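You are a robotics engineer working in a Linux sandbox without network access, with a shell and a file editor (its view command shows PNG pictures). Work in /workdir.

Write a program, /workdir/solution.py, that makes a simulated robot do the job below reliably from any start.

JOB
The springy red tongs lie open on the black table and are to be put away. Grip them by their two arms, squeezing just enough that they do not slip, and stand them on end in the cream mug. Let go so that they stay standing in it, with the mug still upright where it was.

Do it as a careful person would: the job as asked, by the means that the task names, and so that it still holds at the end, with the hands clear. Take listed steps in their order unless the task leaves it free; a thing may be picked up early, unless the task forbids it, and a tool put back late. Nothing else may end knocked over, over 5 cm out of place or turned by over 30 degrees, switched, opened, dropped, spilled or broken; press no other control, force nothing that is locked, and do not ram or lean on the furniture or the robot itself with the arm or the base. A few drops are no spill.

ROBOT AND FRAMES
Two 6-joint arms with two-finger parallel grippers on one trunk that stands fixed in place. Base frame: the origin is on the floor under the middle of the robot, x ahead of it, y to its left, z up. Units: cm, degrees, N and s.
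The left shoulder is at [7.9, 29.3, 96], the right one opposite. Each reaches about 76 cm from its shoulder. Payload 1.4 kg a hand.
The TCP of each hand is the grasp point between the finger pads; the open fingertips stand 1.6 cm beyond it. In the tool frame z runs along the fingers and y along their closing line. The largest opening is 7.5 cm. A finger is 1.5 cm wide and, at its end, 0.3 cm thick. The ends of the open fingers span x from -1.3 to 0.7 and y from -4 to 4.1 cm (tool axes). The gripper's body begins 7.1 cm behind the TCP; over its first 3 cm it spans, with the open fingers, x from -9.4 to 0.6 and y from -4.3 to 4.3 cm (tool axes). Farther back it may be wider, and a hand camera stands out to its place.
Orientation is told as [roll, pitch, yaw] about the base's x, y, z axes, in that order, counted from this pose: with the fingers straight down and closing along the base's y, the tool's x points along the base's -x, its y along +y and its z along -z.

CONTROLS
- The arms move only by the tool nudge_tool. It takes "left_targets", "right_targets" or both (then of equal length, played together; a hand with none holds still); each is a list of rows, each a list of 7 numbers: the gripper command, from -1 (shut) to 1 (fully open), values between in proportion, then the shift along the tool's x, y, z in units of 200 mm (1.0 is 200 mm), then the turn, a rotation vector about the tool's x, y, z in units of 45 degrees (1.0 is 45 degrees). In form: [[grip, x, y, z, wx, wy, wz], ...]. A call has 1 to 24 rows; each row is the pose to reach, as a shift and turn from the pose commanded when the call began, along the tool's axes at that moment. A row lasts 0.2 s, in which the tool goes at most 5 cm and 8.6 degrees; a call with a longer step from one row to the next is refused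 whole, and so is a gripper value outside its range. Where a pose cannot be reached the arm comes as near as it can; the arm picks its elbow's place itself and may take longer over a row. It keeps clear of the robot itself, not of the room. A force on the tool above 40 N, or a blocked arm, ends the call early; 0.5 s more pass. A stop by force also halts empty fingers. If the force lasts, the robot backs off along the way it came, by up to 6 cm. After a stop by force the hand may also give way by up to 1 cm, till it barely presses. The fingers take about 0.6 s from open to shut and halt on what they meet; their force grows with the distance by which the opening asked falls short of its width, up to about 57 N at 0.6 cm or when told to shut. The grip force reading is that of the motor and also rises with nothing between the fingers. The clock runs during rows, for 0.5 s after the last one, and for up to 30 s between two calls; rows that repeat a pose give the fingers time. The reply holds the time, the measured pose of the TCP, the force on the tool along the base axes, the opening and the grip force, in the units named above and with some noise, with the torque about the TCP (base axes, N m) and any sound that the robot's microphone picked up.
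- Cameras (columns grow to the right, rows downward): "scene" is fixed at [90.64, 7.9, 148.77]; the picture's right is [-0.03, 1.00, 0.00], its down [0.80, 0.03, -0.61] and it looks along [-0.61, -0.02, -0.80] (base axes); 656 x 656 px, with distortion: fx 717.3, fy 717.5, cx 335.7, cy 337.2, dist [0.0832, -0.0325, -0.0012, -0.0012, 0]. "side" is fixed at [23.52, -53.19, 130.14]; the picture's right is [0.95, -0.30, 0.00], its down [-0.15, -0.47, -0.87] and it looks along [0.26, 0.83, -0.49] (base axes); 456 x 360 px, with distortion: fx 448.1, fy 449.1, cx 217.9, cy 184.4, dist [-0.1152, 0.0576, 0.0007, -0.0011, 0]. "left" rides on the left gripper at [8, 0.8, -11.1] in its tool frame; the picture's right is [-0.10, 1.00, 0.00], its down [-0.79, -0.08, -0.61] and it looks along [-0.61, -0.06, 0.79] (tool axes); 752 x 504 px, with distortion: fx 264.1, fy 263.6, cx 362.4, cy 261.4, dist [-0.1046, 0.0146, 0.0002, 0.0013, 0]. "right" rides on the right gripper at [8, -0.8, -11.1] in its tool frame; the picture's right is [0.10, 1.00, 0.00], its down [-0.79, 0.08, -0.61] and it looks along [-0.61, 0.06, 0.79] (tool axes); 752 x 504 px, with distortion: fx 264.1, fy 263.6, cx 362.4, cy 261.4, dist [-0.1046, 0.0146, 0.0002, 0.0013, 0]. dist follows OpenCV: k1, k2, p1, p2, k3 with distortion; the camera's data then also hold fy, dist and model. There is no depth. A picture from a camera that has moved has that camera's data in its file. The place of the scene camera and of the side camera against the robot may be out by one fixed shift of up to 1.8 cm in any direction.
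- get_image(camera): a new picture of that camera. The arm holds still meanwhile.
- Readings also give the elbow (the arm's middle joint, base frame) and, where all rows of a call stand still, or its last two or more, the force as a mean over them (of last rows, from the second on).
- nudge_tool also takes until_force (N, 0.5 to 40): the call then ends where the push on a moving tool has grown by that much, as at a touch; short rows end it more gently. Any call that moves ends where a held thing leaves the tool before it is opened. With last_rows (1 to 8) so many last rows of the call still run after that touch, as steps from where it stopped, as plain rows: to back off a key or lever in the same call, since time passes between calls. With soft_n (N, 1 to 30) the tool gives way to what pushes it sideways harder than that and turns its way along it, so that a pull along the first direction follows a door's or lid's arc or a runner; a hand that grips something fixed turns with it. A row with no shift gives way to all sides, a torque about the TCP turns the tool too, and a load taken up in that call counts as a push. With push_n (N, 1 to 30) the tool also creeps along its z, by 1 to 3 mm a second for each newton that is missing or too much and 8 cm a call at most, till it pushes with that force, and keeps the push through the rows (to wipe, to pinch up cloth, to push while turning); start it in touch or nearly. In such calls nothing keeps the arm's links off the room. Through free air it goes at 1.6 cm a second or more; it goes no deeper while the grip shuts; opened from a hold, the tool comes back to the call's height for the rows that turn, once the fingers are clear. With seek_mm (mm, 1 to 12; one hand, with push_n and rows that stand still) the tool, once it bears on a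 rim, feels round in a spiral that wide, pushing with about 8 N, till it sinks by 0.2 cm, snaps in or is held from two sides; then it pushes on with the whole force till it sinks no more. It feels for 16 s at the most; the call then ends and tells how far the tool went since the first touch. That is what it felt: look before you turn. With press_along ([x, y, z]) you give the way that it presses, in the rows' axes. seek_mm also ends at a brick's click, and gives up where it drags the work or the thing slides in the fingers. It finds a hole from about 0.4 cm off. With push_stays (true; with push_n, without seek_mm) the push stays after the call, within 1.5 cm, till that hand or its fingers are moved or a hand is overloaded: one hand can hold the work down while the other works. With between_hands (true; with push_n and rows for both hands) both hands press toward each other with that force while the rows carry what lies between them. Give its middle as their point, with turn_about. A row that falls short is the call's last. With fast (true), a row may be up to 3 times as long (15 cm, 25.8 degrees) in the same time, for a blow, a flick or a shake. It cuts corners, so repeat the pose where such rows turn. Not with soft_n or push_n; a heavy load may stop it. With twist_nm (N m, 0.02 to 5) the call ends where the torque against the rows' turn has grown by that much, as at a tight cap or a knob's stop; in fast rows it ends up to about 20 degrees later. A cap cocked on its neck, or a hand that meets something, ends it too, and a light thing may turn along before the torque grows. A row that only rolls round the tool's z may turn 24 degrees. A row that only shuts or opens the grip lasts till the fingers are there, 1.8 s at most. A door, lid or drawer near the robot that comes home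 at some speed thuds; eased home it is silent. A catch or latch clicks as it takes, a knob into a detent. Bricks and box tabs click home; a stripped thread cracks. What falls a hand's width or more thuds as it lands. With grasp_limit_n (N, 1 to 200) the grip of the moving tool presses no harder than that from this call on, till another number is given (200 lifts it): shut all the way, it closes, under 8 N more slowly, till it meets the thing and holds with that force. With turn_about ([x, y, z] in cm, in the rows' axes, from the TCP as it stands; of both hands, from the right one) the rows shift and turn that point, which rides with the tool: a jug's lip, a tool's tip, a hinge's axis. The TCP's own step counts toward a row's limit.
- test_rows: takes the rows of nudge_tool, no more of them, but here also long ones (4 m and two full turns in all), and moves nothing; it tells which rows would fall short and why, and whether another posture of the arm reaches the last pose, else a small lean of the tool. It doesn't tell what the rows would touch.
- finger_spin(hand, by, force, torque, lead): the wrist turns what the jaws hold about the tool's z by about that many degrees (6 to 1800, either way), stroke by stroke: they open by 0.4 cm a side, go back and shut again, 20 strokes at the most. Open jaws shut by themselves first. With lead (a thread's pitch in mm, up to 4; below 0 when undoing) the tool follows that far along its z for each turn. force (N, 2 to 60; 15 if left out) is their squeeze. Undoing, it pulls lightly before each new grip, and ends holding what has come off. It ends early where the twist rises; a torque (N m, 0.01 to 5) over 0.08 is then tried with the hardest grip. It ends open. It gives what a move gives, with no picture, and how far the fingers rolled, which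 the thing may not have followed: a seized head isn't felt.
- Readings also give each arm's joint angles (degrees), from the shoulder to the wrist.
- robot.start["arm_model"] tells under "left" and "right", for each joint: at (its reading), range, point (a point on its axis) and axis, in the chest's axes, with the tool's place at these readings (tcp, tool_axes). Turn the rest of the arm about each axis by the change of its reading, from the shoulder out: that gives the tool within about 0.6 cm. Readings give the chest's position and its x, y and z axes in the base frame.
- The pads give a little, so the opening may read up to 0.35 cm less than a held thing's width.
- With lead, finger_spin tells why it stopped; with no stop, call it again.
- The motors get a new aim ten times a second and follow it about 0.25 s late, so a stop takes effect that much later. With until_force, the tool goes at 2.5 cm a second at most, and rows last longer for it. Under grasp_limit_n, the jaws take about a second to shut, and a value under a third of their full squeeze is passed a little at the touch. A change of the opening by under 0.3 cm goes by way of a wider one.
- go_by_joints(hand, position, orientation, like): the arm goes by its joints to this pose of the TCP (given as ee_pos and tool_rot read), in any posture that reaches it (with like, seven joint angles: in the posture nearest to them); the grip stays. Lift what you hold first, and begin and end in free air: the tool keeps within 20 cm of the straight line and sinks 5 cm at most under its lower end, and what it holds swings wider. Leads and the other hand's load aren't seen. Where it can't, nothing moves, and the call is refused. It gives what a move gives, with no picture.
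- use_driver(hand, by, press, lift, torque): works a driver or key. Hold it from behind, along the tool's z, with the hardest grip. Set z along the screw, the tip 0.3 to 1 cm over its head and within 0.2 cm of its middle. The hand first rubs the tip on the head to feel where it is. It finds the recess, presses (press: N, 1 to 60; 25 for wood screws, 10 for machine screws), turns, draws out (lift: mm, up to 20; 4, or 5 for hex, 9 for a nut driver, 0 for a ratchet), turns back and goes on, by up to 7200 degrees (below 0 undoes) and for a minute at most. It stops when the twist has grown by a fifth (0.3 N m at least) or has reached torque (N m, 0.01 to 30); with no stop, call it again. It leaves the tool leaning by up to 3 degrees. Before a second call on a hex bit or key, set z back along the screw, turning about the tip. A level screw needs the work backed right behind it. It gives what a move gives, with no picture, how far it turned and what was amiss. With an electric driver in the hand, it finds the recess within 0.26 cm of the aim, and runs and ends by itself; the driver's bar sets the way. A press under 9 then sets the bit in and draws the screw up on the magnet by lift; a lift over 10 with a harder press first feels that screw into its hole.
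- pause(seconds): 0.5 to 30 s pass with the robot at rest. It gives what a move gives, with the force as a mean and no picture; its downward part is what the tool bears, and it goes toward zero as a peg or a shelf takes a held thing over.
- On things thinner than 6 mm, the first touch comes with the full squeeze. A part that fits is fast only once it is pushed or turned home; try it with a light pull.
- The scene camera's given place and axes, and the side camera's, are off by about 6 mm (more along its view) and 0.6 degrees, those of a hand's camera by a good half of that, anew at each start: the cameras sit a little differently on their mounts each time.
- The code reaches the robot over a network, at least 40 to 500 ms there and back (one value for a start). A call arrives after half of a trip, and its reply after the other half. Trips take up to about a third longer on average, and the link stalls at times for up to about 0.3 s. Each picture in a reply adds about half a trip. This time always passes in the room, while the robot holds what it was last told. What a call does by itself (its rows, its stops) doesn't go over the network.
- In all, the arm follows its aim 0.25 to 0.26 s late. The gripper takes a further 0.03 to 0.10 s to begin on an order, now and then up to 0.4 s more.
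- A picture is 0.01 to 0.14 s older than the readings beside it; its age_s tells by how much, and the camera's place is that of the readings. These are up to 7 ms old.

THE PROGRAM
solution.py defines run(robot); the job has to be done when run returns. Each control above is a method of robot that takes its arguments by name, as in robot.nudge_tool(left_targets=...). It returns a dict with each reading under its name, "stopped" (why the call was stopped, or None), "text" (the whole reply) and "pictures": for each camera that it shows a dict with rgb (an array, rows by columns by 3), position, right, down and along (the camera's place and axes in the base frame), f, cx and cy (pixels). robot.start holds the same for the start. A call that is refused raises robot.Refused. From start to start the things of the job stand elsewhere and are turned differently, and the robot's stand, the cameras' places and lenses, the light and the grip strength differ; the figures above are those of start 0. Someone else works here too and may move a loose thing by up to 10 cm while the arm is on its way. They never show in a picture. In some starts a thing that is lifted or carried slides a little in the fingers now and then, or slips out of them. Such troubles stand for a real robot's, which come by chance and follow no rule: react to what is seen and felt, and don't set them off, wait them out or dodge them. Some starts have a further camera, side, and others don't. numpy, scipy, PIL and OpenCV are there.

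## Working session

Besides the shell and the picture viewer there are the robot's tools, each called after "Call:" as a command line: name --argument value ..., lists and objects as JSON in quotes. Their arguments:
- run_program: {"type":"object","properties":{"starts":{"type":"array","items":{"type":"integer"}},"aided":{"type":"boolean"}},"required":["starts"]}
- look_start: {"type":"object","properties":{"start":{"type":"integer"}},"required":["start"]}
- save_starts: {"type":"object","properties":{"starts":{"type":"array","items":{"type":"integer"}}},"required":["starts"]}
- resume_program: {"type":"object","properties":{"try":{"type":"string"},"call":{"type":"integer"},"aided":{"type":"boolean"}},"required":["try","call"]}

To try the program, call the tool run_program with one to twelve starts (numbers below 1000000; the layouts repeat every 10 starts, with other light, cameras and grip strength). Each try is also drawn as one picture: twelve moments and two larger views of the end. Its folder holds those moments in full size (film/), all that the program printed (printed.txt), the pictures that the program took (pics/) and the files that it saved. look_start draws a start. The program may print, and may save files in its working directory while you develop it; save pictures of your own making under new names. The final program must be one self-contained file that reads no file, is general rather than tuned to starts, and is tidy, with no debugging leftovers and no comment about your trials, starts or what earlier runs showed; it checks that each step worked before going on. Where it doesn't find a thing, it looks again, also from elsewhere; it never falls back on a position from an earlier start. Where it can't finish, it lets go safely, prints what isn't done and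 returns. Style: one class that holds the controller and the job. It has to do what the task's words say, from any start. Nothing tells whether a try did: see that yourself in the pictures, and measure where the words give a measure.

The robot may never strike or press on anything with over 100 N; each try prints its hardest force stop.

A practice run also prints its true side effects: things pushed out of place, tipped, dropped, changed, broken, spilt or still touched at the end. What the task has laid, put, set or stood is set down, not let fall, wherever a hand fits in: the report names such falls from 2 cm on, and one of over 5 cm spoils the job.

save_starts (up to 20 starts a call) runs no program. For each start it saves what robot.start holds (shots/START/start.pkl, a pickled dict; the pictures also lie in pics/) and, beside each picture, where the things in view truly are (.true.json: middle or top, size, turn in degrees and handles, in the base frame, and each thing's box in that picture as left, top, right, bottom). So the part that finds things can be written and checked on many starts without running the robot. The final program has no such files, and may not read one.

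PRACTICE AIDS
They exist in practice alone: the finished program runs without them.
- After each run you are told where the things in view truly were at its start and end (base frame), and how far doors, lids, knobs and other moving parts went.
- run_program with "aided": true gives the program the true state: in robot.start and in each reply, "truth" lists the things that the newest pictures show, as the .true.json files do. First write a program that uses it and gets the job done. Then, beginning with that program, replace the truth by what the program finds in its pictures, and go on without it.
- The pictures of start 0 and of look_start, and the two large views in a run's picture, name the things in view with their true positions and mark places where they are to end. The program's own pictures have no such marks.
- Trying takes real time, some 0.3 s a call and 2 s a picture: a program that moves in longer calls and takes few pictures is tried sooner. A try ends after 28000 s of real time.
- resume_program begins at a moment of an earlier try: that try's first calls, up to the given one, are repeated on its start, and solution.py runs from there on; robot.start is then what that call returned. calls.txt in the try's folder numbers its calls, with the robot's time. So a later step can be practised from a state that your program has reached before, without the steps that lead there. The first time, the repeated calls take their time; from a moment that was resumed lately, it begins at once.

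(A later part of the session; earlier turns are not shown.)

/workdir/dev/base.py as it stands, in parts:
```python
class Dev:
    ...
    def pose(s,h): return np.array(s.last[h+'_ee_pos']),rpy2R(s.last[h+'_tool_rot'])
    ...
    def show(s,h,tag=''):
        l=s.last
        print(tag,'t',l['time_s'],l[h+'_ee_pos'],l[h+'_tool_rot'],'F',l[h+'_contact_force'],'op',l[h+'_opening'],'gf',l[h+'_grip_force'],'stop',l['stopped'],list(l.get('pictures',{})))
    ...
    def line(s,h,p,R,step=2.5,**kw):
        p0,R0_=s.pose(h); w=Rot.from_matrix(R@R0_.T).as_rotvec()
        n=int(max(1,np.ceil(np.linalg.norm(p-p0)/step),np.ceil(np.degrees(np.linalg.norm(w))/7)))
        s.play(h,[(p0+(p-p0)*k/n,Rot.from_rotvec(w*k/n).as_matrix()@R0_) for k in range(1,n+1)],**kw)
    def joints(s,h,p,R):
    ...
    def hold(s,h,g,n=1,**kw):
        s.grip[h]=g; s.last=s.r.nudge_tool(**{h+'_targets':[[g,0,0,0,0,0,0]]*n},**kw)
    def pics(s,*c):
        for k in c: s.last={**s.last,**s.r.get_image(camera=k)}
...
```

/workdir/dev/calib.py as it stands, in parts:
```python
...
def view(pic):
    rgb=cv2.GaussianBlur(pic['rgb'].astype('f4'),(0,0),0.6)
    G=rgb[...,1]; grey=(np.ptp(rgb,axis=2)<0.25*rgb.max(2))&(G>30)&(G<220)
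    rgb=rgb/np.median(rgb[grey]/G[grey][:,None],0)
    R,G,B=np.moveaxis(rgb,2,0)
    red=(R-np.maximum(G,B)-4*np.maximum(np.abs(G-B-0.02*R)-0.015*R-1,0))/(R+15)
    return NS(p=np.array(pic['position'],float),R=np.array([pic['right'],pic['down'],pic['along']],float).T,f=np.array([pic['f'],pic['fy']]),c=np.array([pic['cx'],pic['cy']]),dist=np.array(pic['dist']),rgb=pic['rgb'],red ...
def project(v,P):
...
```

View /workdir/dev/a.png

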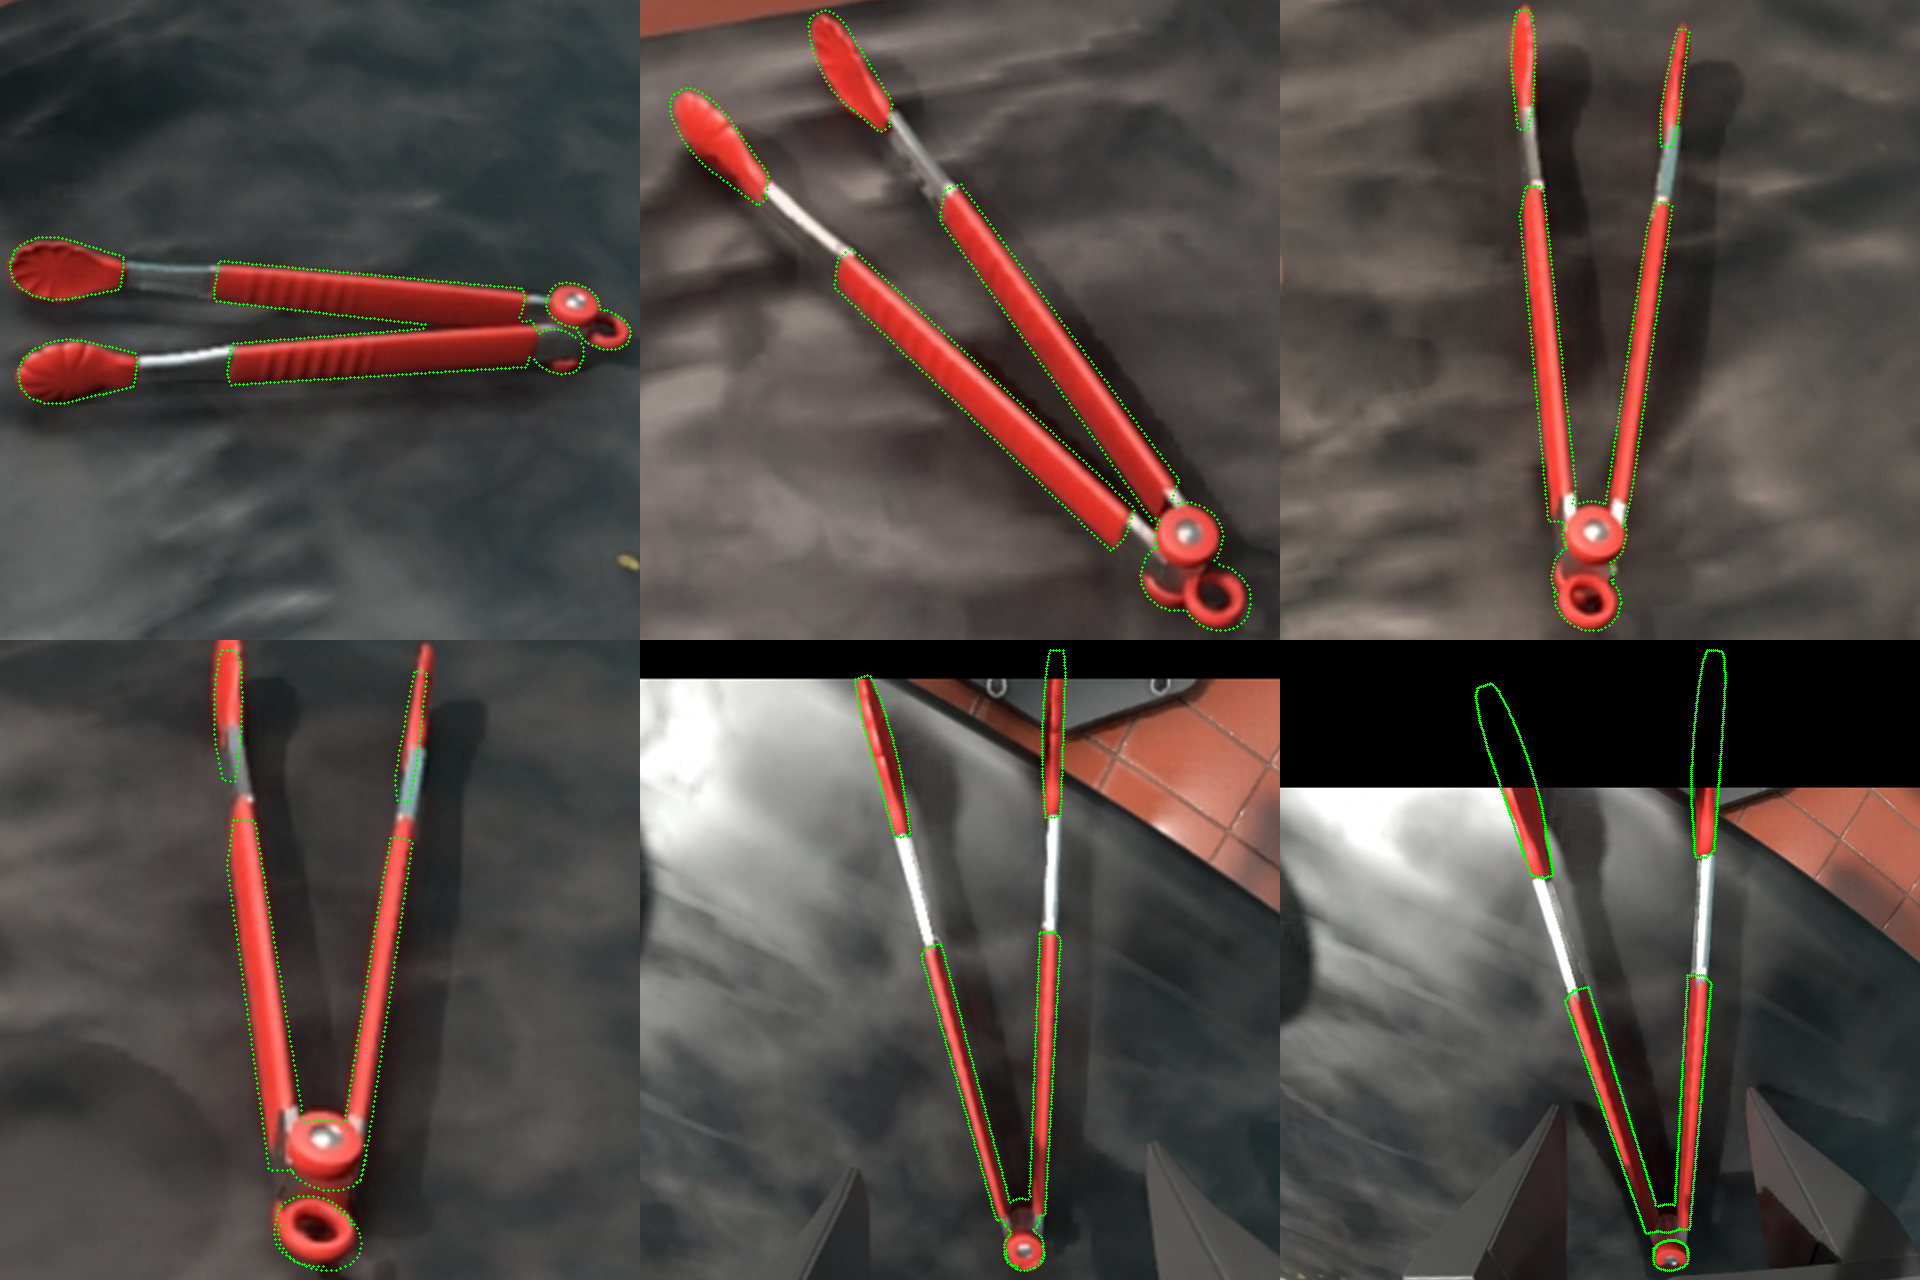

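```bash
cd /workdir/dev; cat > e2.py <<'E'
def tong(d):
    T=d.last['truth']; return [x for x in T if x['name']=='tongs'][0]
def run(robot):
    d=Dev(robot); h='left'
    for n,s in enumerate((8,9.5,11)):
        t=tong(d)
        y=np.radians(t['yaw']); u=np.array([np.cos(y),np.sin(y),0]); g=np.array(t['handles'][0])+(s-6.0)*u; dn=np.array([0,0,-1.])
        ar=np.radians(5); z=np.cos(ar)*dn+np.sin(ar)*u; x=(np.cos(ar)*u-np.sin(ar)*dn); R=np.c_[x,np.cross(z,x),z]
        d.joints(h,g+[0,0,5],R); d.line(h,g+[0,0,0.6],R,step=1.); d.line(h,g+[0,0,0.6],R,step=1.); d.show(h,f'down s={s}')
        for k in range(3):
            d.hold(h,-1,3,grasp_limit_n=12); d.show(h,'close')
        d.line(h,g+[0,0,6],R,step=1.5); d.pics('left'); t=tong(d); print('lift',t['centre'],t['tilt'],t['foot_top_z'],t['handles'])
        for f in (10,8,7,6,5,4,3,2):
            d.hold(h,-1,4,grasp_limit_n=f); d.pics('left'); t=tong(d); print(' f',f,d.last[h+'_grip_force'],d.last[h+'_opening'],t['tilt'],t['foot_top_z'],t['handles'],d.last['stopped'])
            if t['tilt']>8 or t['foot_top_z'][0]<77: break
        d.line(h,g+[0,0,0.8],R,step=1); d.hold(h,1,3); d.line(h,g+[0,0,6],R); d.pics('left')
E
cat kin.py base.py e2.py > ../solution.py
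```

```text
(no output)
```

Call:
run_program --starts '[8,7]' --aided true

```text
start 8: the program ran to its end; ended at 110 s after 84 calls; force stops 0; side effects: none; picture: runs/004_start8/film.png
truly, at the start (base frame, cm): tongs middle [45.4, 11.1, 77.5], turned -147.0 degrees; used mug top [47.4, -10.9, 76.7], turned -136.0 degrees; mug middle [46.1, -12.2, 80.7], turned -136.0 degrees; small screw lid middle [71.0, -14.0, 76.7], turned -90.0 degrees
truly, at the end (base frame, cm): tongs middle [46.9, 10.6, 77.5], turned -148.0 degrees; used mug top [47.4, -10.9, 76.7], turned -136.0 degrees; mug middle [46.1, -12.2, 80.7], turned -136.0 degrees; small screw lid middle [71.0, -14.0, 76.7], turned -90.0 degrees; scale tare button middle [87.1, 3.5, 77.7], slid to -0.0 (shut 0.0, open 0.2)
truly, parts that move: scale tare button slides from 0 (shut) to 2 (open) mm: -0 at the start, -0 to -0 on the way, -0 at the end; scale power button slides from 0 (shut) to 2 (open) mm: -0 at the start, -0 to -0 on the way, -0 at the end
.19, 77.79] [-0.5, 5.3, 33.2] F [-0.5, -0.8, 1.0] op 1.31 gf 9.6 stop None []
close t 13.7 [45.0, 12.19, 77.79] [-0.5, 5.3, 33.2] F [0.2, -0.6, 0.8] op 1.31 gf 9.2 stop None []
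lift [44.6, 12.5, 81.4] 2 [79.7, 83.2] [[46.2, 14.4, 81.4]]
 f 10 9.8 1.31 2 [79.7, 83.2] [[46.2, 14.4, 81.5]] None
 f 8 9.6 1.31 2 [79.7, 83.2] [[46.2, 14.4, 81.5]] None
 f 7 9.1 1.31 2 [79.8, 83.2] [[46.2, 14.4, 81.5]] None
 f 6 9.7 1.31 2 [79.8, 83.2] [[46.2, 14.4, 81.5]] None
 f 5 6.7 1.32 2 [79.8, 83.2] [[46.2, 14.4, 81.5]] None
 f 4 6.8 1.32 2 [79.8, 83.2] [[46.3, 14.4, 81.5]] None
 f 3 6.4 1.32 2 [79.9, 83.2] [[46.3, 14.4, 81.6]] None
 f 2 6.7 1.32 2 [79.9, 83.2] [[46.3, 14.4, 81.6]] None
down s=9.5 t 41.4 [44.2, 11.49, 77.96] [0.0, 5.1, 31.8] F [2.6, -0.6, 0.9] op 7.53 gf 0.0 stop None []
close t 47.4 [44.33, 11.31, 77.92] [-0.4, 5.1, 32.2] F [-0.4, 0.0, 0.8] op 1.24 gf 9.2 stop None []
close t 48.8 [44.33, 11.31, 77.91] [-0.4, 5.1, 32.2] F [-0.3, 0.2, 0.7] op 1.24 gf 9.1 stop None []
close t 50.2 [44.33, 11.31, 77.91] [-0.4, 5.1, 32.2] F [-0.5, 0.4, 1.3] op 1.24 gf 9.5 stop None []
lift [45.0, 12.5, 81.5] 2 [79.7, 83.2] [[46.6, 14.4, 81.5]]
 f 10 9.3 1.24 2 [79.7, 83.3] [[46.6, 14.4, 81.5]] None
 f 8 9.5 1.24 2 [79.7, 83.3] [[46.6, 14.4, 81.5]] None
 f 7 9.0 1.24 2 [79.7, 83.3] [[46.6, 14.4, 81.5]] None
 f 6 10.0 1.24 2 [79.8, 83.3] [[46.7, 14.4, 81.5]] None
 f 5 9.2 1.24 2 [79.8, 83.3] [[46.7, 14.4, 81.5]] None
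 f 4 7.2 1.25 3 [79.8, 83.3] [[46.6, 14.5, 81.6]] None
 f 3 6.0 1.25 2 [79.8, 83.4] [[46.6, 14.5, 81.6]] None
 f 2 5.8 1.25 2 [79.8, 83.4] [[46.6, 14.5, 81.6]] None
down s=11 t 77.8 [43.58, 10.28, 78.07] [-0.4, 5.0, 32.1] F [-3.0, 0.3, 2.1] op 7.49 gf 0.1 stop None []
close t 83.8 [43.58, 10.14, 77.84] [-0.4, 5.1, 32.4] F [0.8, 0.4, 0.8] op 1.19 gf 22.5 stop None []
close t 85.2 [43.58, 10.14, 77.84] [-0.4, 5.1, 32.4] F [-0.4, -0.6, 0.6] op 1.19 gf 21.8 stop None []
close t 86.7 [43.58, 10.14, 77.84] [-0.4, 5.1, 32.4] F [-0.6, -0.3, 0.1] op 1.18 gf 22.0 stop None []
lift [45.6, 12.1, 81.5] 2 [79.7, 83.3] [[47.2, 14.1, 81.5]]
 f 10 22.2 1.18 2 [79.7, 83.3] [[47.3, 14.1, 81.5]] None
 f 8 22.1 1.18 2 [79.8, 83.3] [[47.3, 14.1, 81.5]] None
 f 7 21.7 1.18 2 [79.8, 83.3] [[47.3, 14.1, 81.5]] None
 f 6 22.1 1.18 2 [79.8, 83.3] [[47.3, 14.1, 81.6]] None
 f 5 22.3 1.18 2 [79.8, 83.4] [[47.3, 14.1, 81.6]] None
 f 4 22.4 1.18 2 [79.8, 83.4] [[47.3, 14.1, 81.6]] None
 f 3 22.1 1.18 2 [79.9, 83.4] [[47.3, 14.1, 81.6]] None
 f 2 21.9 1.18 2 [79.9, 83.4] [[47.3, 14.0, 81.6]] None

start 7: the program ran to its end; ended at 103 s after 84 calls; force stops 0; side effects: none; picture: runs/004_start7/film.png
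truly, at the start (base frame, cm): tongs middle [44.9, 11.7, 77.5], turned -158.0 degrees; mug middle [39.8, -3.7, 80.7], turned -129.0 degrees
truly, at the end (base frame, cm): tongs middle [45.6, 12.3, 77.5], turned -156.0 degrees; used mug top [40.9, -2.3, 76.7], turned -129.0 degrees; mug middle [39.8, -3.7, 80.7], turned -129.0 degrees; small screw lid middle [66.0, -19.0, 76.7], turned -90.0 degrees; scale tare button middle [82.1, -1.5, 77.7], slid to -0.0 (shut 0.0, open 0.2); scale power button middle [84.2, -1.5, 77.7], slid to -0.0 (shut 0.0, open 0.2)
truly, parts that move: scale tare button slides from 0 (shut) to 2 (open) mm: -0 at the start, -0 to -0 on the way, -0 at the end; scale power button slides from 0 (shut) to 2 (open) mm: -0 at the start, -0 to -0 on the way, -0 at the end
.71] [-0.1, 5.7, 22.2] F [-4.3, 2.0, -0.5] op 1.31 gf 11.6 stop None []
close t 13.4 [44.61, 12.67, 77.71] [-0.1, 5.7, 22.2] F [-5.0, 1.5, -0.1] op 1.31 gf 12.1 stop None []
lift [44.1, 13.2, 82.1] 1 [80.5, 83.7] [[46.0, 14.9, 82.1]]
 f 10 11.2 1.31 1 [80.5, 83.7] [[46.1, 14.9, 82.1]] None
 f 8 11.4 1.31 1 [80.5, 83.7] [[46.1, 14.9, 82.1]] None
 f 7 11.5 1.31 1 [80.6, 83.7] [[46.1, 14.9, 82.1]] None
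 f 6 6.9 1.32 1 [80.6, 83.8] [[46.1, 14.9, 82.2]] None
 f 5 6.1 1.32 1 [80.7, 83.8] [[46.1, 14.9, 82.2]] None
 f 4 6.7 1.32 1 [80.7, 83.7] [[46.1, 14.9, 82.2]] None
 f 3 7.4 1.32 1 [80.7, 83.7] [[46.1, 14.9, 82.2]] None
 f 2 6.5 1.36 1 [81.0, 84.0] [[46.2, 14.9, 82.5]] None
down s=9.5 t 38.7 [43.56, 12.4, 77.84] [0.3, 5.3, 23.2] F [-5.0, 2.4, 0.8] op 7.43 gf 0.2 stop None []
close t 44.6 [43.69, 12.33, 77.78] [0.0, 5.3, 22.9] F [-0.3, 0.0, 0.7] op 1.25 gf 11.1 stop None []
close t 45.9 [43.69, 12.33, 77.78] [0.0, 5.3, 22.9] F [-1.7, -0.2, 1.3] op 1.25 gf 12.1 stop None []
close t 47.2 [43.69, 12.33, 77.78] [0.0, 5.3, 22.9] F [-1.0, 1.1, 1.5] op 1.25 gf 11.3 stop None []
lift [44.5, 13.4, 81.8] 1 [80.1, 83.4] [[46.4, 15.1, 81.7]]
 f 10 10.9 1.25 1 [80.1, 83.4] [[46.4, 15.1, 81.8]] None
 f 8 11.2 1.25 1 [80.1, 83.4] [[46.4, 15.1, 81.8]] None
 f 7 11.5 1.25 1 [80.1, 83.5] [[46.5, 15.1, 81.8]] None
 f 6 7.1 1.26 1 [80.2, 83.5] [[46.5, 15.1, 81.8]] None
 f 5 6.3 1.26 1 [80.2, 83.5] [[46.5, 15.1, 81.8]] None
 f 4 6.4 1.26 1 [80.2, 83.5] [[46.5, 15.1, 81.8]] None
 f 3 6.4 1.26 1 [80.2, 83.5] [[46.5, 15.1, 81.8]] None
 f 2 6.5 1.26 1 [80.2, 83.5] [[46.5, 15.1, 81.9]] None
down s=11 t 72.3 [42.46, 12.17, 78.03] [-0.1, 4.9, 22.8] F [1.2, 0.6, 1.9] op 7.51 gf 0.2 stop None []
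close t 78.4 [42.31, 12.16, 77.82] [-0.1, 5.3, 22.5] F [2.6, -0.8, 0.5] op 1.19 gf 21.6 stop None []
close t 79.7 [42.31, 12.16, 77.82] [-0.1, 5.3, 22.5] F [2.7, -0.3, 1.7] op 1.19 gf 21.8 stop None []
close t 81.1 [42.31, 12.16, 77.82] [-0.1, 5.3, 22.5] F [2.5, 0.0, 1.2] op 1.19 gf 21.4 stop None []
lift [44.7, 13.8, 81.6] 1 [79.9, 83.3] [[46.6, 15.5, 81.5]]
 f 10 21.3 1.19 1 [79.9, 83.3] [[46.6, 15.5, 81.6]] None
 f 8 21.4 1.19 1 [79.9, 83.3] [[46.6, 15.5, 81.6]] None
 f 7 21.8 1.19 1 [79.9, 83.3] [[46.6, 15.5, 81.6]] None
 f 6 21.2 1.19 1 [79.9, 83.3] [[46.6, 15.5, 81.6]] None
 f 5 21.5 1.19 1 [80.0, 83.3] [[46.6, 15.5, 81.6]] None
 f 4 21.5 1.19 1 [80.0, 83.3] [[46.6, 15.5, 81.6]] None
 f 3 21.2 1.19 1 [80.0, 83.4] [[46.6, 15.5, 81.6]] None
 f 2 21.4 1.19 1 [80.0, 83.4] [[46.7, 15.5, 81.7]] None
```

```bash
cd /workdir/runs; ls; cut -c1-200 00[45]*/printed.txt | sed 's/ F \[[^]]*\]//'
```

```text
002_start8
003_start8
004_start7
004_start8
down s=8 t 4.6 [44.8, 12.69, 77.98] [-0.2, 5.1, 22.1] op 7.47 gf 0.2 stop None []
close t 10.7 [44.61, 12.67, 77.71] [-0.1, 5.7, 22.2] op 1.31 gf 11.6 stop None []
close t 12.1 [44.61, 12.67, 77.71] [-0.1, 5.7, 22.2] op 1.31 gf 11.6 stop None []
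close t 13.4 [44.61, 12.67, 77.71] [-0.1, 5.7, 22.2] op 1.31 gf 12.1 stop None []
lift [44.1, 13.2, 82.1] 1 [80.5, 83.7] [[46.0, 14.9, 82.1]]
 f 10 11.2 1.31 1 [80.5, 83.7] [[46.1, 14.9, 82.1]] None
 f 8 11.4 1.31 1 [80.5, 83.7] [[46.1, 14.9, 82.1]] None
 f 7 11.5 1.31 1 [80.6, 83.7] [[46.1, 14.9, 82.1]] None
 f 6 6.9 1.32 1 [80.6, 83.8] [[46.1, 14.9, 82.2]] None
 f 5 6.1 1.32 1 [80.7, 83.8] [[46.1, 14.9, 82.2]] None
 f 4 6.7 1.32 1 [80.7, 83.7] [[46.1, 14.9, 82.2]] None
 f 3 7.4 1.32 1 [80.7, 83.7] [[46.1, 14.9, 82.2]] None
 f 2 6.5 1.36 1 [81.0, 84.0] [[46.2, 14.9, 82.5]] None
down s=9.5 t 38.7 [43.56, 12.4, 77.84] [0.3, 5.3, 23.2] op 7.43 gf 0.2 stop None []
close t 44.6 [43.69, 12.33, 77.78] [0.0, 5.3, 22.9] op 1.25 gf 11.1 stop None []
close t 45.9 [43.69, 12.33, 77.78] [0.0, 5.3, 22.9] op 1.25 gf 12.1 stop None []
close t 47.2 [43.69, 12.33, 77.78] [0.0, 5.3, 22.9] op 1.25 gf 11.3 stop None []
lift [44.5, 13.4, 81.8] 1 [80.1, 83.4] [[46.4, 15.1, 81.7]]
 f 10 10.9 1.25 1 [80.1, 83.4] [[46.4, 15.1, 81.8]] None
 f 8 11.2 1.25 1 [80.1, 83.4] [[46.4, 15.1, 81.8]] None
 f 7 11.5 1.25 1 [80.1, 83.5] [[46.5, 15.1, 81.8]] None
 f 6 7.1 1.26 1 [80.2, 83.5] [[46.5, 15.1, 81.8]] None
 f 5 6.3 1.26 1 [80.2, 83.5] [[46.5, 15.1, 81.8]] None
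 f 4 6.4 1.26 1 [80.2, 83.5] [[46.5, 15.1, 81.8]] None
 f 3 6.4 1.26 1 [80.2, 83.5] [[46.5, 15.1, 81.8]] None
 f 2 6.5 1.26 1 [80.2, 83.5] [[46.5, 15.1, 81.9]] None
down s=11 t 72.3 [42.46, 12.17, 78.03] [-0.1, 4.9, 22.8] op 7.51 gf 0.2 stop None []
close t 78.4 [42.31, 12.16, 77.82] [-0.1, 5.3, 22.5] op 1.19 gf 21.6 stop None []
close t 79.7 [42.31, 12.16, 77.82] [-0.1, 5.3, 22.5] op 1.19 gf 21.8 stop None []
close t 81.1 [42.31, 12.16, 77.82] [-0.1, 5.3, 22.5] op 1.19 gf 21.4 stop None []
lift [44.7, 13.8, 81.6] 1 [79.9, 83.3] [[46.6, 15.5, 81.5]]
 f 10 21.3 1.19 1 [79.9, 83.3] [[46.6, 15.5, 81.6]] None
 f 8 21.4 1.19 1 [79.9, 83.3] [[46.6, 15.5, 81.6]] None
 f 7 21.8 1.19 1 [79.9, 83.3] [[46.6, 15.5, 81.6]] None
 f 6 21.2 1.19 1 [79.9, 83.3] [[46.6, 15.5, 81.6]] None
 f 5 21.5 1.19 1 [80.0, 83.3] [[46.6, 15.5, 81.6]] None
 f 4 21.5 1.19 1 [80.0, 83.3] [[46.6, 15.5, 81.6]] None
 f 3 21.2 1.19 1 [80.0, 83.4] [[46.6, 15.5, 81.6]] None
 f 2 21.4 1.19 1 [80.0, 83.4] [[46.7, 15.5, 81.7]] None
down s=8 t 4.7 [44.98, 12.28, 77.91] [-0.2, 4.9, 33.2] op 7.48 gf 0.0 stop None []
close t 10.9 [45.0, 12.19, 77.79] [-0.5, 5.3, 33.2] op 1.31 gf 9.9 stop None []
close t 12.3 [45.0, 12.19, 77.79] [-0.5, 5.3, 33.2] op 1.31 gf 9.6 stop None []
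close t 13.7 [45.0, 12.19, 77.79] [-0.5, 5.3, 33.2] op 1.31 gf 9.2 stop None []
lift [44.6, 12.5, 81.4] 2 [79.7, 83.2] [[46.2, 14.4, 81.4]]
 f 10 9.8 1.31 2 [79.7, 83.2] [[46.2, 14.4, 81.5]] None
 f 8 9.6 1.31 2 [79.7, 83.2] [[46.2, 14.4, 81.5]] None
 f 7 9.1 1.31 2 [79.8, 83.2] [[46.2, 14.4, 81.5]] None
 f 6 9.7 1.31 2 [79.8, 83.2] [[46.2, 14.4, 81.5]] None
 f 5 6.7 1.32 2 [79.8, 83.2] [[46.2, 14.4, 81.5]] None
 f 4 6.8 1.32 2 [79.8, 83.2] [[46.3, 14.4, 81.5]] None
 f 3 6.4 1.32 2 [79.9, 83.2] [[46.3, 14.4, 81.6]] None
 f 2 6.7 1.32 2 [79.9, 83.2] [[46.3, 14.4, 81.6]] None
down s=9.5 t 41.4 [44.2, 11.49, 77.96] [0.0, 5.1, 31.8] op 7.53 gf 0.0 stop None []
close t 47.4 [44.33, 11.31, 77.92] [-0.4, 5.1, 32.2] op 1.24 gf 9.2 stop None []
close t 48.8 [44.33, 11.31, 77.91] [-0.4, 5.1, 32.2] op 1.24 gf 9.1 stop None []
close t 50.2 [44.33, 11.31, 77.91] [-0.4, 5.1, 32.2] op 1.24 gf 9.5 stop None []
lift [45.0, 12.5, 81.5] 2 [79.7, 83.2] [[46.6, 14.4, 81.5]]
 f 10 9.3 1.24 2 [79.7, 83.3] [[46.6, 14.4, 81.5]] None
 f 8 9.5 1.24 2 [79.7, 83.3] [[46.6, 14.4, 81.5]] None
 f 7 9.0 1.24 2 [79.7, 83.3] [[46.6, 14.4, 81.5]] None
 f 6 10.0 1.24 2 [79.8, 83.3] [[46.7, 14.4, 81.5]] None
 f 5 9.2 1.24 2 [79.8, 83.3] [[46.7, 14.4, 81.5]] None
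 f 4 7.2 1.25 3 [79.8, 83.3] [[46.6, 14.5, 81.6]] None
 f 3 6.0 1.25 2 [79.8, 83.4] [[46.6, 14.5, 81.6]] None
 f 2 5.8 1.25 2 [79.8, 83.4] [[46.6, 14.5, 81.6]] None
down s=11 t 77.8 [43.58, 10.28, 78.07] [-0.4, 5.0, 32.1] op 7.49 gf 0.1 stop None []
close t 83.8 [43.58, 10.14, 77.84] [-0.4, 5.1, 32.4] op 1.19 gf 22.5 stop None []
close t 85.2 [43.58, 10.14, 77.84] [-0.4, 5.1, 32.4] op 1.19 gf 21.8 stop None []
close t 86.7 [43.58, 10.14, 77.84] [-0.4, 5.1, 32.4] op 1.18 gf 22.0 stop None []
lift [45.6, 12.1, 81.5] 2 [79.7, 83.3] [[47.2, 14.1, 81.5]]
 f 10 22.2 1.18 2 [79.7, 83.3] [[47.3, 14.1, 81.5]] None
 f 8 22.1 1.18 2 [79.8, 83.3] [[47.3, 14.1, 81.5]] None
 f 7 21.7 1.18 2 [79.8, 83.3] [[47.3, 14.1, 81.5]] None
 f 6 22.1 1.18 2 [79.8, 83.3] [[47.3, 14.1, 81.6]] None
 f 5 22.3 1.18 2 [79.8, 83.4] [[47.3, 14.1, 81.6]] None
 f 4 22.4 1.18 2 [79.8, 83.4] [[47.3, 14.1, 81.6]] None
 f 3 22.1 1.18 2 [79.9, 83.4] [[47.3, 14.1, 81.6]] None
 f 2 21.9 1.18 2 [79.9, 83.4] [[47.3, 14.0, 81.6]] None
```

```bash
cd /workdir/dev; cat > p0_head.py <<'E'
"""Stand the springy red tongs, heads down, in the cream mug.

Units are cm, degrees and N. A pose is a pair (position, rotation matrix) in the
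base frame. The tongs' frame has its origin in the hinge, x towards the heads and
z along the hinge pin.
"""
from itertools import product
from types import SimpleNamespace

import cv2
import numpy as np
from scipy.optimize import least_squares
from scipy.spatial.transform import Rotation

TABLE_Z = 76.0
MUG_RADIUS, MUG_HEIGHT, MUG_FLOOR, MUG_HANDLE_REACH = 3.9, 9.5, 0.7, 7.7
TONGS_LENGTH = 20.1          # hinge to the end of the heads
TONGS_HALF_HEIGHT = 1.5      # hinge pin's middle above the table
TONGS_OPEN = 6.6             # angle of each arm when nothing squeezes them
UP = np.array([0.0, 0.0, 1.0])


def turn(axes, *angles):
    """Rotation matrices for turns about the named fixed axes, one after the other."""
    angles = np.stack(np.broadcast_arrays(*angles), -1)
    return Rotation.from_euler(axes, angles, degrees=True).as_matrix()


def spin(vector):
    """Rotation matrix of a rotation vector in degrees."""
    return Rotation.from_rotvec(vector, degrees=True).as_matrix()


def spin_of(matrix):
    """Rotation vector in degrees of a rotation matrix."""
    return Rotation.from_matrix(matrix).as_rotvec(degrees=True)


def place(points, pose):
    """Points of a body, in the base frame, for one pose or for a stack of poses."""
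    position, rotation = pose
    return points @ np.swapaxes(rotation, -1, -2) + np.asarray(position)[..., None, :]


def circle(radius, count):
    angle = np.linspace(0, 2 * np.pi, count, endpoint=False)
    return radius * np.c_[np.cos(angle), np.sin(angle), np.zeros(count)]


def grid(*axes):
    """Every combination of the given values, one a row."""
    return np.stack(np.meshgrid(*axes, indexing="ij"), -1).reshape(-1, len(axes))

E
cat > p1_see.py <<'E'

# ---------------------------------------------------------------- shapes

def tongs_parts(opening):
    """The red parts of the tongs, each as the corners of a convex body."""
    grip = np.array([[s, 0.6 + t, w * h] for s, h in ((1.55, 0.9), (12.42, 0.78))
                     for t in (-0.22, 0.22) for w in (-1, 1)])
    oval = circle(1, 16)[:, [0, 2, 1]] * [1.55, 0, 1.48] + [18.52, 0.4, 0]
    neck = [[15.97, 0.52, -0.66], [15.97, 0.52, 0.66]]
    head = np.vstack([np.vstack([oval, neck]) + [0, t, 0] for t in (-0.12, 0.12)])
    parts = [np.vstack([circle(0.86, 16) + [-1.35, 0, w] for w in (-0.06, 0.06)])]
    for side in (-1, 1):
        swing = turn("z", side * opening).T
        parts += [grip * [1, side, 1] @ swing, head * [1, side, 1] @ swing,
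                  np.vstack([circle(0.82, 16) + [0, 0, side * w] for w in (1.05, 1.46)])]
    return parts


MUG_PARTS = [np.vstack([circle(radius, 40) + [0, 0, z] for radius, z in
                        ((3.3, 0.0), (3.8, 0.7), (MUG_RADIUS, 2.0), (MUG_RADIUS, MUG_HEIGHT - 0.1))])]


def lying(x, y, yaw, roll=0.0):
    """Pose of tongs that lie on the table: on edge, or (roll 90) on one arm."""
    if roll:
        return np.array([x, y, TABLE_Z + 0.85]), turn("xyz", roll, -TONGS_OPEN, yaw)
    return np.array([x, y, TABLE_Z + TONGS_HALF_HEIGHT]), turn("z", yaw)


def standing(xy):
    return np.array([xy[0], xy[1], TABLE_Z]), np.eye(3)


# ---------------------------------------------------------------- pictures

def make_view(picture, tcp=None):
    """Camera data and colour maps of a picture; tcp is given for a hand's camera."""
    rgb = cv2.GaussianBlur(np.asarray(picture["rgb"], np.float32), (0, 0), 0.7)
    grey = (np.ptp(rgb, axis=2) < 0.25 * rgb.max(2)) & (rgb[..., 1] > 30) & (rgb[..., 1] < 220)
    if grey.any():
        rgb = rgb / np.median(rgb[grey] / rgb[grey][:, 1:2], axis=0)
    r, g, b = np.moveaxis(rgb, 2, 0)
    ruddy = (r - np.maximum(g, b)) / (r + 15)
    off_hue = np.maximum(np.abs(g - b - 0.02 * r) - 0.015 * r - 1, 0) / (r + 15)
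    yellow = (np.minimum(r, g) - b) / (g + 30)
    neutral = np.clip((0.24 - np.abs(r - g) / (g + 30)) / 0.08, 0, 1)
    return SimpleNamespace(
        origin=np.array(picture["position"], float), tcp=tcp, size=np.array(r.shape[::-1]),
        axes=np.array([picture["right"], picture["down"], picture["along"]], float).T,
        focal=np.array([picture["f"], picture.get("fy", picture["f"])]),
        centre=np.array([picture["cx"], picture["cy"]]), dist=picture.get("dist", np.zeros(5)),
        red=np.clip((ruddy - 4 * off_hue - 0.15) / 0.4, 0, 1),
        floor=((ruddy > 0.27) & (g - b > 0.055 * r)).astype(np.float32),
        cream=neutral * np.maximum(np.clip(yellow / 0.07, 0, 1), np.clip((g - 215) / 50, 0, 1)),
        tone=np.dstack([np.log(g + 20), 3 * yellow, 1.5 * ruddy]),
        vivid=np.ptp(rgb, axis=2) / (rgb.max(2) + 30))


def project(view, points):
    """Pixels of points in the base frame; far outside the picture for those out of sight."""
    local = (points - view.origin) @ view.axes
    depth = np.maximum(local[..., 2], 1e-3)
    x, y = local[..., 0] / depth, local[..., 1] / depth
    k1, k2, p1, p2, k3 = view.dist
    r2 = np.minimum(x * x + y * y, 4 * ((view.size / 2 / view.focal) ** 2).sum())
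    gain = 1 + r2 * (k1 + r2 * (k2 + r2 * k3))
    bent = np.stack([x * gain + p2 * r2, y * gain + p1 * r2], -1)
    near = np.clip(np.stack([x, y], -1), -3, 3)
    bent += 2 * near * (near @ [p2, p1])[..., None]
    return np.clip(bent * view.focal + view.centre, -3000, 3000)


def in_picture(view, pixels, border=3):
    return ((pixels > border) & (pixels < view.size - 1 - border)).all(-1)


def sample(image, pixels):
    """Interpolated values of a map at an array of pixels of any shape."""
    flat = pixels.reshape(-1, 2).astype(np.float32)
    padded = np.vstack([flat, np.zeros((1024 - len(flat) % 1024, 2), np.float32)])
    values = cv2.remap(image, padded.reshape(-1, 1024, 2), None, cv2.INTER_LINEAR,
                       borderMode=cv2.BORDER_REPLICATE)
    return values.reshape(len(padded), -1)[:len(flat)].reshape(pixels.shape[:-1] + image.shape[2:])


def outline(view, parts, pose, count=160):
    """Points on a body's visible outline: in its own frame, as pixels, and the outward normals."""
    corners = [project(view, place(part, pose)).astype(np.float32) for part in parts]
    hulls = [cv2.convexHull(c, returnPoints=False)[:, 0] for c in corners]
    step = max(1.5, sum(cv2.arcLength(c[h], True) for c, h in zip(corners, hulls)) / count)
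    found = []
    for k, (part, corner, hull) in enumerate(zip(parts, corners, hulls)):
        sides = corner[np.roll(hull, -1)] - corner[hull]
        lengths = np.linalg.norm(sides, axis=1) + 1e-6
        ends = np.cumsum(lengths)
        along = np.arange(step / 2, ends[-1], step)
        side = np.searchsorted(ends, along)
        back = ((ends[side] - along) / lengths[side])[:, None]
        points = back * part[hull[side]] + (1 - back) * part[np.roll(hull, -1)[side]]
        pixels = project(view, place(points, pose))
        normals = (sides / lengths[:, None])[side] @ [[0, -1], [1, 0]]
        free = [all(j == k or cv2.pointPolygonTest(c[h], tuple(p), False) < 0
                    for j, (c, h) in enumerate(zip(corners, hulls))) for p in pixels + 2 * normals]
        found.append(np.c_[points, pixels, normals][np.array(free, bool) & in_picture(view, pixels)])
    found = np.vstack(found)
    return found[:, :3], found[:, 3:5], found[:, 5:]


def red_edge(view, pixels, normals, gap=1.0):
    """How much redder it is just inside these outline pixels than just outside (0 to 1)."""
    return sample(view.red, pixels - gap * normals) - sample(view.red, pixels + gap * normals)


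def mug_edge(view, pixels, normals, gap=1.2):
    """How strong a colour step lies at these outline pixels; less where the inside is darker."""
    step = sample(view.tone, pixels - gap * normals) - sample(view.tone, pixels + gap * normals)
    return np.tanh(2.5 * np.linalg.norm(step, axis=-1)) * np.where(step[..., 0] > 0, 1.0, 0.55)


def slide_outline(view, edge, pixels, normals, reach, turns=(0,), scales=(1.0,)):
    """The outline, shifted, turned and scaled in the picture to where it fits best; and its score."""
    middle, best = pixels.mean(0), (-np.inf,)
    shifts = grid(*[np.arange(-reach, reach + 0.1, 2.0)] * 2)[:, None]
    for angle, scale in product(turns, scales):
        twist = turn("z", angle)[:2, :2].T
        moved = middle + scale * (pixels - middle) @ twist
        scores = edge(view, moved[::2] + shifts, (normals @ twist)[::2], 2.0).mean(1)
        if scores.max() > best[0]:
            best = scores.max(), moved + shifts[scores.argmax()], normals @ twist
    return best[1], best[2], best[0]


def snap(view, edge, pixels, normals, reach):
    """The nearest clear edge across each outline pixel, and whether there is one."""
    offsets = np.arange(-reach, reach + 0.1, 0.25)
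    strength = edge(view, pixels[:, None] + offsets[:, None] * normals[:, None], normals[:, None])
    best = (strength * (1 - 0.5 * (offsets / reach) ** 2)).argmax(1)
    clear = (strength[np.arange(len(best)), best] > 0.25) & (best > 0) & (best < len(offsets) - 1)
    return pixels + offsets[best, None] * normals, clear


def support(view, edge, parts, pose):
    """Share of a body's outline in the picture that lies on edges, and the number of such points."""
    _, pixels, normals = outline(view, parts, pose)
    if len(pixels) < 20:
        return 0.0, 0
    clear = snap(view, edge, pixels, normals, 2.0)[1]
    return clear.mean(), clear.sum()


# ---------------------------------------------------------------- finding things

WORK_AREA = (24.0, 86.0), (-48.0, 48.0)


def table_map(view, image, height, cell):
    """A picture map laid out on a level plane, with the cells' places and which are in sight."""
    xs, ys = (np.arange(low, high, cell) for low, high in WORK_AREA)
    cells = grid(xs, ys, [height]).reshape(len(xs), len(ys), 3)
    pixels = project(view, cells)
    seen = in_picture(view, pixels)
    return sample(image, pixels) * seen, cells, seen


def guess_tongs(view, count=3, cell=0.4):
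    """Likely (x, y, yaw) of tongs on the table, by laying a V over the red in a picture."""
    red, cells, _ = table_map(view, cv2.dilate(view.red, np.ones((2, 2))), TABLE_Z + TONGS_HALF_HEIGHT, cell)
    red = cv2.GaussianBlur(red, (0, 0), 0.8)
    along = np.r_[np.arange(1.5, 12.5, 0.5), np.arange(16.5, 20, 0.5)]
    marks = [(s, side * (0.55 + 0.113 * s + out), weight) for s in along for side in (-1, 1)
             for out, weight in ((0, 1), (2.6, -0.8))]
    marks += [(14.2, side * 2.15, -4) for side in (-1, 1)] + [(-1.3, 0, 4), (0, 0, 4), (-4, 0, -4)]
    marks += [(s, 0, -2) for s in (17, 18, 19)]
    marks, half, found = np.array(marks), int(14 / cell), []
    for yaw in range(0, 360, 4):
        spots = np.rint((marks[:, :2] - [9, 0]) @ turn("z", yaw)[:2, :2].T / cell).astype(int) + half
        pattern = np.zeros((2 * half + 1,) * 2, np.float32)
        np.add.at(pattern, tuple(spots.T), marks[:, 2])
        scores = cv2.filter2D(red, -1, pattern, borderType=cv2.BORDER_CONSTANT)
        middle = cells.reshape(-1, 3)[scores.argmax()]
        found.append((scores.max(), *(middle - 9 * turn("z", yaw)[:, 0])[:2], yaw))
    guesses = []
    for score, x, y, yaw in sorted(found, reverse=True):
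        if score > 8 and all(abs((yaw - other[2] + 180) % 360 - 180) > 10 for other in guesses):
            guesses.append((x, y, yaw))
    return guesses[:count]


def guess_mug(view, near=None, count=6, cell=1.0):
    """Likely (x, y) of the mug, by where a cream patch of its size stands out."""
    places = grid(*(np.arange(low, high, cell) for low, high in WORK_AREA), [TABLE_Z])
    if near is not None:
        places = places[np.linalg.norm(places[:, :2] - near, axis=1) < 16]
    places = places[in_picture(view, project(view, places + [0, 0, MUG_HEIGHT / 2]))]
    if not len(places):
        return []
    toward = view.origin - places
    steep = np.abs(toward[:, 2:]) / np.linalg.norm(toward, axis=1, keepdims=True)
    aside = np.cross(toward, UP)
    aside /= np.linalg.norm(aside, axis=1, keepdims=True) + 1e-9
    away = np.cross(aside, UP)

    def ring(grow):
        arc = circle(1, 20)[:, None]
        rim = (arc[..., 1:2] > 0) * MUG_HEIGHT + arc[..., 1:2] * grow * np.sqrt(1 - steep ** 2)
        arcs = (MUG_RADIUS + grow) * arc[..., :1] * aside + (MUG_RADIUS + grow * steep) * arc[..., 1:2] * away
        walls = [side * (MUG_RADIUS + grow) * aside + z * UP for side in (-1, 1) for z in (2, 4, 6, 8)]
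        return project(view, places + np.concatenate([arcs + rim * UP, walls]))

    cream, light = (cv2.GaussianBlur(m, (0, 0), 1.5) for m in (view.cream, view.tone[..., 0]))
    inner, outer = ring(-1.0), ring(1.2)
    scores = (sample(cream, inner) - 0.7 * sample(cream, outer)
              + 0.5 * np.clip(sample(light, inner) - sample(light, outer), -0.3, 0.6)).mean(0)
    guesses = []
    while len(guesses) < count and scores.max() > 0.12:
        guesses.append(places[scores.argmax(), :2])
        scores[np.linalg.norm(places[:, :2] - guesses[-1], axis=1) < 3] = 0
    return guesses


def creaminess(view, xy):
    """How cream the picture is where a mug at this place would show."""
    body = np.vstack([circle(radius, 12) + [0, 0, z] for radius in (1.2, 2.6) for z in (1, 4, 7, MUG_HEIGHT)])
    pixels = project(view, place(body, standing(xy)))
    return (sample(view.cream, pixels) * in_picture(view, pixels)).mean()


def handle_heading(views, xy):
    """Direction in which the mug's handle points, or None where no picture shows it."""
    loop = np.array([[5, 0, 8.1], [6.2, 0, 7.7], [7.1, 0, 6.6], [7.2, 0, 5.2], [6.5, 0, 3.8], [5.2, 0, 2.6]])
    headings = np.arange(0, 360, 10)
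    total, weight = np.zeros(len(headings)), np.full(len(headings), 3.0)
    for view in views:
        body = cv2.convexHull(project(view, place(MUG_PARTS[0], standing(xy))).astype(np.float32))
        pixels = project(view, place(loop, (standing(xy)[0], turn("z", headings))))
        clear = np.array([[cv2.pointPolygonTest(body, tuple(p), True) < -2 for p in row] for row in pixels])
        clear &= in_picture(view, pixels)
        total += ((sample(view.cream, pixels) - 0.3) * clear).sum(1)
        weight += clear.sum(1)
    return headings[(total / weight).argmax()]


# ---------------------------------------------------------------- measuring things

def corrected(view, error):
    """The view with its camera moved by an error: a shift, and a turn about the hand or itself."""
    pivot = view.origin if view.tcp is None else view.tcp
    twist = spin(error[3:])
    return SimpleNamespace(**{**vars(view), "axes": twist @ view.axes,
                              "origin": pivot + twist @ (view.origin - pivot) + error[:3]})


def body(parts, edge, pose, spread, pivot=(0, 0, 0), turns=(0,), reach=0):
    """A thing to be fitted: its guessed pose, and how far it may shift and turn from that (base axes)."""
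    return SimpleNamespace(parts=parts, edge=edge, pose=pose, spread=np.array(spread, float),
                           pivot=place(np.array([pivot], float), pose)[0], turns=turns, reach=reach)


def moved(thing, change):
    twist = spin(change[3:])
    return thing.pivot + twist @ (thing.pose[0] - thing.pivot) + change[:3], twist @ thing.pose[1]


def fit(views, things, shifts=None):
    """Fit the things' outlines to the pictures, and with them each camera's error.

    Returns the things' poses and the cameras' errors.
    """
    spread = np.array([t.spread for t in things] + [[1.3, 1.3, 1.3, 0.5, 0.5, 0.5] if v.tcp is None
                                                    else [0.6, 0.6, 0.6, 3, 3, 3] for v in views])
    free, values = spread > 0, np.zeros(spread.shape)
    if shifts is not None:
        values[len(things):, :3] = shifts

    def state(vector):
        values[free] = vector * spread[free]
        return ([moved(t, change) for t, change in zip(things, values)],
                [corrected(v, error) for v, error in zip(views, values[len(things):])])

    def misfit(vector):
        poses, cameras = state(vector)
        gaps = np.concatenate([[]] + [((project(cameras[v], place(points, poses[t])) - edges) * normals).sum(1)
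                                      for v, t, points, edges, normals in matches])
        return np.r_[0.6 * soft * np.sign(gaps) * np.sqrt(np.log1p((gaps / soft) ** 2)), vector]

    vector = values[free] / spread[free]
    for round_, reach in enumerate((5, 8, 5, 3, 2.5)):
        poses, cameras = state(vector)
        matches, soft = [], 20 if round_ == 0 else reach / 2.5
        for (v, camera), (t, thing) in product(enumerate(cameras), enumerate(things)):
            points, pixels, normals = outline(camera, thing.parts, poses[t])
            if len(points) < 20:
                continue
            if round_ == 0 and thing.reach:
                pixels, normals, score = slide_outline(camera, thing.edge, pixels, normals, thing.reach,
                                                       thing.turns, (0.95, 1.0, 1.05))
                if score < 0.15:
                    continue
            edges, clear = snap(camera, thing.edge, pixels, normals, reach)
            if clear.mean() > 0.15:
                matches.append((v, t, points[clear], edges[clear], normals[clear]))
        vector = least_squares(misfit, vector, max_nfev=8).x
    return state(vector)[0], values[len(things):]


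def measure_lying_tongs(view):
    """Pose of the tongs on the table as one picture shows them, with that camera's error; or None."""
    parts, best = tongs_parts(TONGS_OPEN), None
    for guess in guess_tongs(view):
        thing = body(parts, red_edge, lying(*guess), [5, 5, 0, 0, 0, 10], (9, 0, 0), (-4, -2, 0, 2, 4), 12)
        (pose,), (error,) = fit([view], [thing])
        share, count = support(corrected(view, error), red_edge, parts, pose)
        if share > 0.5 and count > 55 and (best is None or count > best.count):
            best = SimpleNamespace(pose=pose, error=error, share=share, count=count)
        if share > 0.85:
            break
    return best


def measure_mug(view, near=None):
    """Place of the mug as one picture shows it, with that camera's error; or None."""
    best = None
    for guess in guess_mug(view, near):
        if creaminess(view, guess) < 0.3:
            continue
        (pose,), (error,) = fit([view], [body(MUG_PARTS, mug_edge, standing(guess), [5, 5, 0, 0, 0, 0], reach=10)])
        camera = corrected(view, error)
        share, count = support(camera, mug_edge, MUG_PARTS, pose)
        score = count / 160 * min(1, creaminess(camera, pose[0]) / 0.7)
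        if share > 0.55 and score > 0.35 and (best is None or score > best.score):
            best = SimpleNamespace(xy=pose[0][:2], error=error, share=share, score=score, camera=camera)
        if score > 0.8:
            break
    return best

E
cat > util.py <<'E'
import json,pickle,glob,time,sys
exec(open('p0_head.py').read()+open('p1_see.py').read())
np.set_printoptions(precision=2,suppress=True,linewidth=200)
def load(f):
    d=json.load(open(f+'.json')); d['rgb']=cv2.imread(f+'.png')[:,:,::-1].copy(); return d
def tcp_of(pic,hand):
    sg=1 if hand=='left' else -1
    A=np.array([[-0.10*sg,1,0],[-0.79,-0.08*sg,-0.61],[-0.61,-0.06*sg,0.79]]).T
    R=np.array([pic['right'],pic['down'],pic['along']]).T@np.linalg.inv(A)
    return np.array(pic['position'])-R@[8,0.8*sg,-11.1]
def V(f):
    p=load(f); h=f.split('_')[-1]; v=make_view(p,tcp_of(p,h) if h in('left','right') else None); v.rgb=p['rgb']; return v
def truth(i):
    T=sum([json.load(open(f))['things'] for f in glob.glob(f'../shots/{i}/pics/*.true.json')],[])
    t=[x for x in T if x['name']=='tongs'][0]; m=[x for x in T if x['name']=='mug'][0]
    y=np.radians(m['yaw']); mc=np.array(m['centre'][:2])-1.85*np.array([np.cos(y),np.sin(y)])
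    y=np.radians(t['yaw']); hg=np.array(t['handles'][0][:2])-6.2*np.array([np.cos(y),np.sin(y)])
    return hg,t['yaw'],mc,m['yaw']
def crop(v,items,size=320,label=''):
    xy=np.vstack([outline(v,p,pose,200)[1] for p,pose in items])
    c=(xy.max(0)+xy.min(0))/2; sc=size*0.75/np.ptp(xy,axis=0).max()
    im=cv2.warpAffine(v.rgb[:,:,::-1],np.array([[sc,0,size/2-sc*c[0]],[0,sc,size/2-sc*c[1]]]),(size,size),flags=cv2.INTER_CUBIC).copy()
    for p in (xy-c)*sc+size/2: cv2.circle(im,tuple(p.round().astype(int)),1,(0,255,0),-1)
    cv2.putText(im,label,(2,14),0,0.45,(0,255,255),1)
    return im
def sheet(ims,cols,f='a.png'):
    ims=ims+[ims[0]*0]*(-len(ims)%cols); cv2.imwrite(f,np.vstack([np.hstack(ims[k:k+cols]) for k in range(0,len(ims),cols)]))
E
cat > t1.py <<'E'
exec(open('util.py').read())
ims=[]
for i in map(int,sys.argv[1:]):
    hg,yaw,mc,my=truth(i); line=f'{i:2d}'; t0=time.time()
    for c in ('scene','side','left','right'):
        if not glob.glob(f'../shots/{i}/pics/000_{c}.png'): line+=' | -'; continue
        v=V(f'../shots/{i}/pics/000_{c}')
        t=measure_lying_tongs(v); m=measure_mug(v)
        line+=' | '
        line+='T none            ' if t is None else 'T%4.1f %4.1f %3.0f %.2f'%(*(t.pose[0][:2]-hg),(spin_of(t.pose[1])[2]-yaw+180)%360-180,t.share)
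        line+=' M none            ' if m is None else ' M%4.1f %4.1f %.2f %4d'%(*(m.xy-mc),m.score,(handle_heading([m.camera],m.xy)-my+180)%360-180)
        if m is not None: ims.append(crop(m.camera,[(MUG_PARTS,standing(m.xy))],190,f'{i}{c} {m.score:.2f}'))
    print(line,'%.1fs'%(time.time()-t0))
sheet(ims,10)
E
python3 t1.py $(seq 0 19)
```

```text
Traceback (most recent call last):
  File "/workdir/dev/t1.py", line 8, in <module>
    t=measure_lying_tongs(v); m=measure_mug(v)
  File "<string>", line 362, in measure_lying_tongs
  File "<string>", line 231, in guess_tongs
ValueError: array is not broadcastable to correct shape
```

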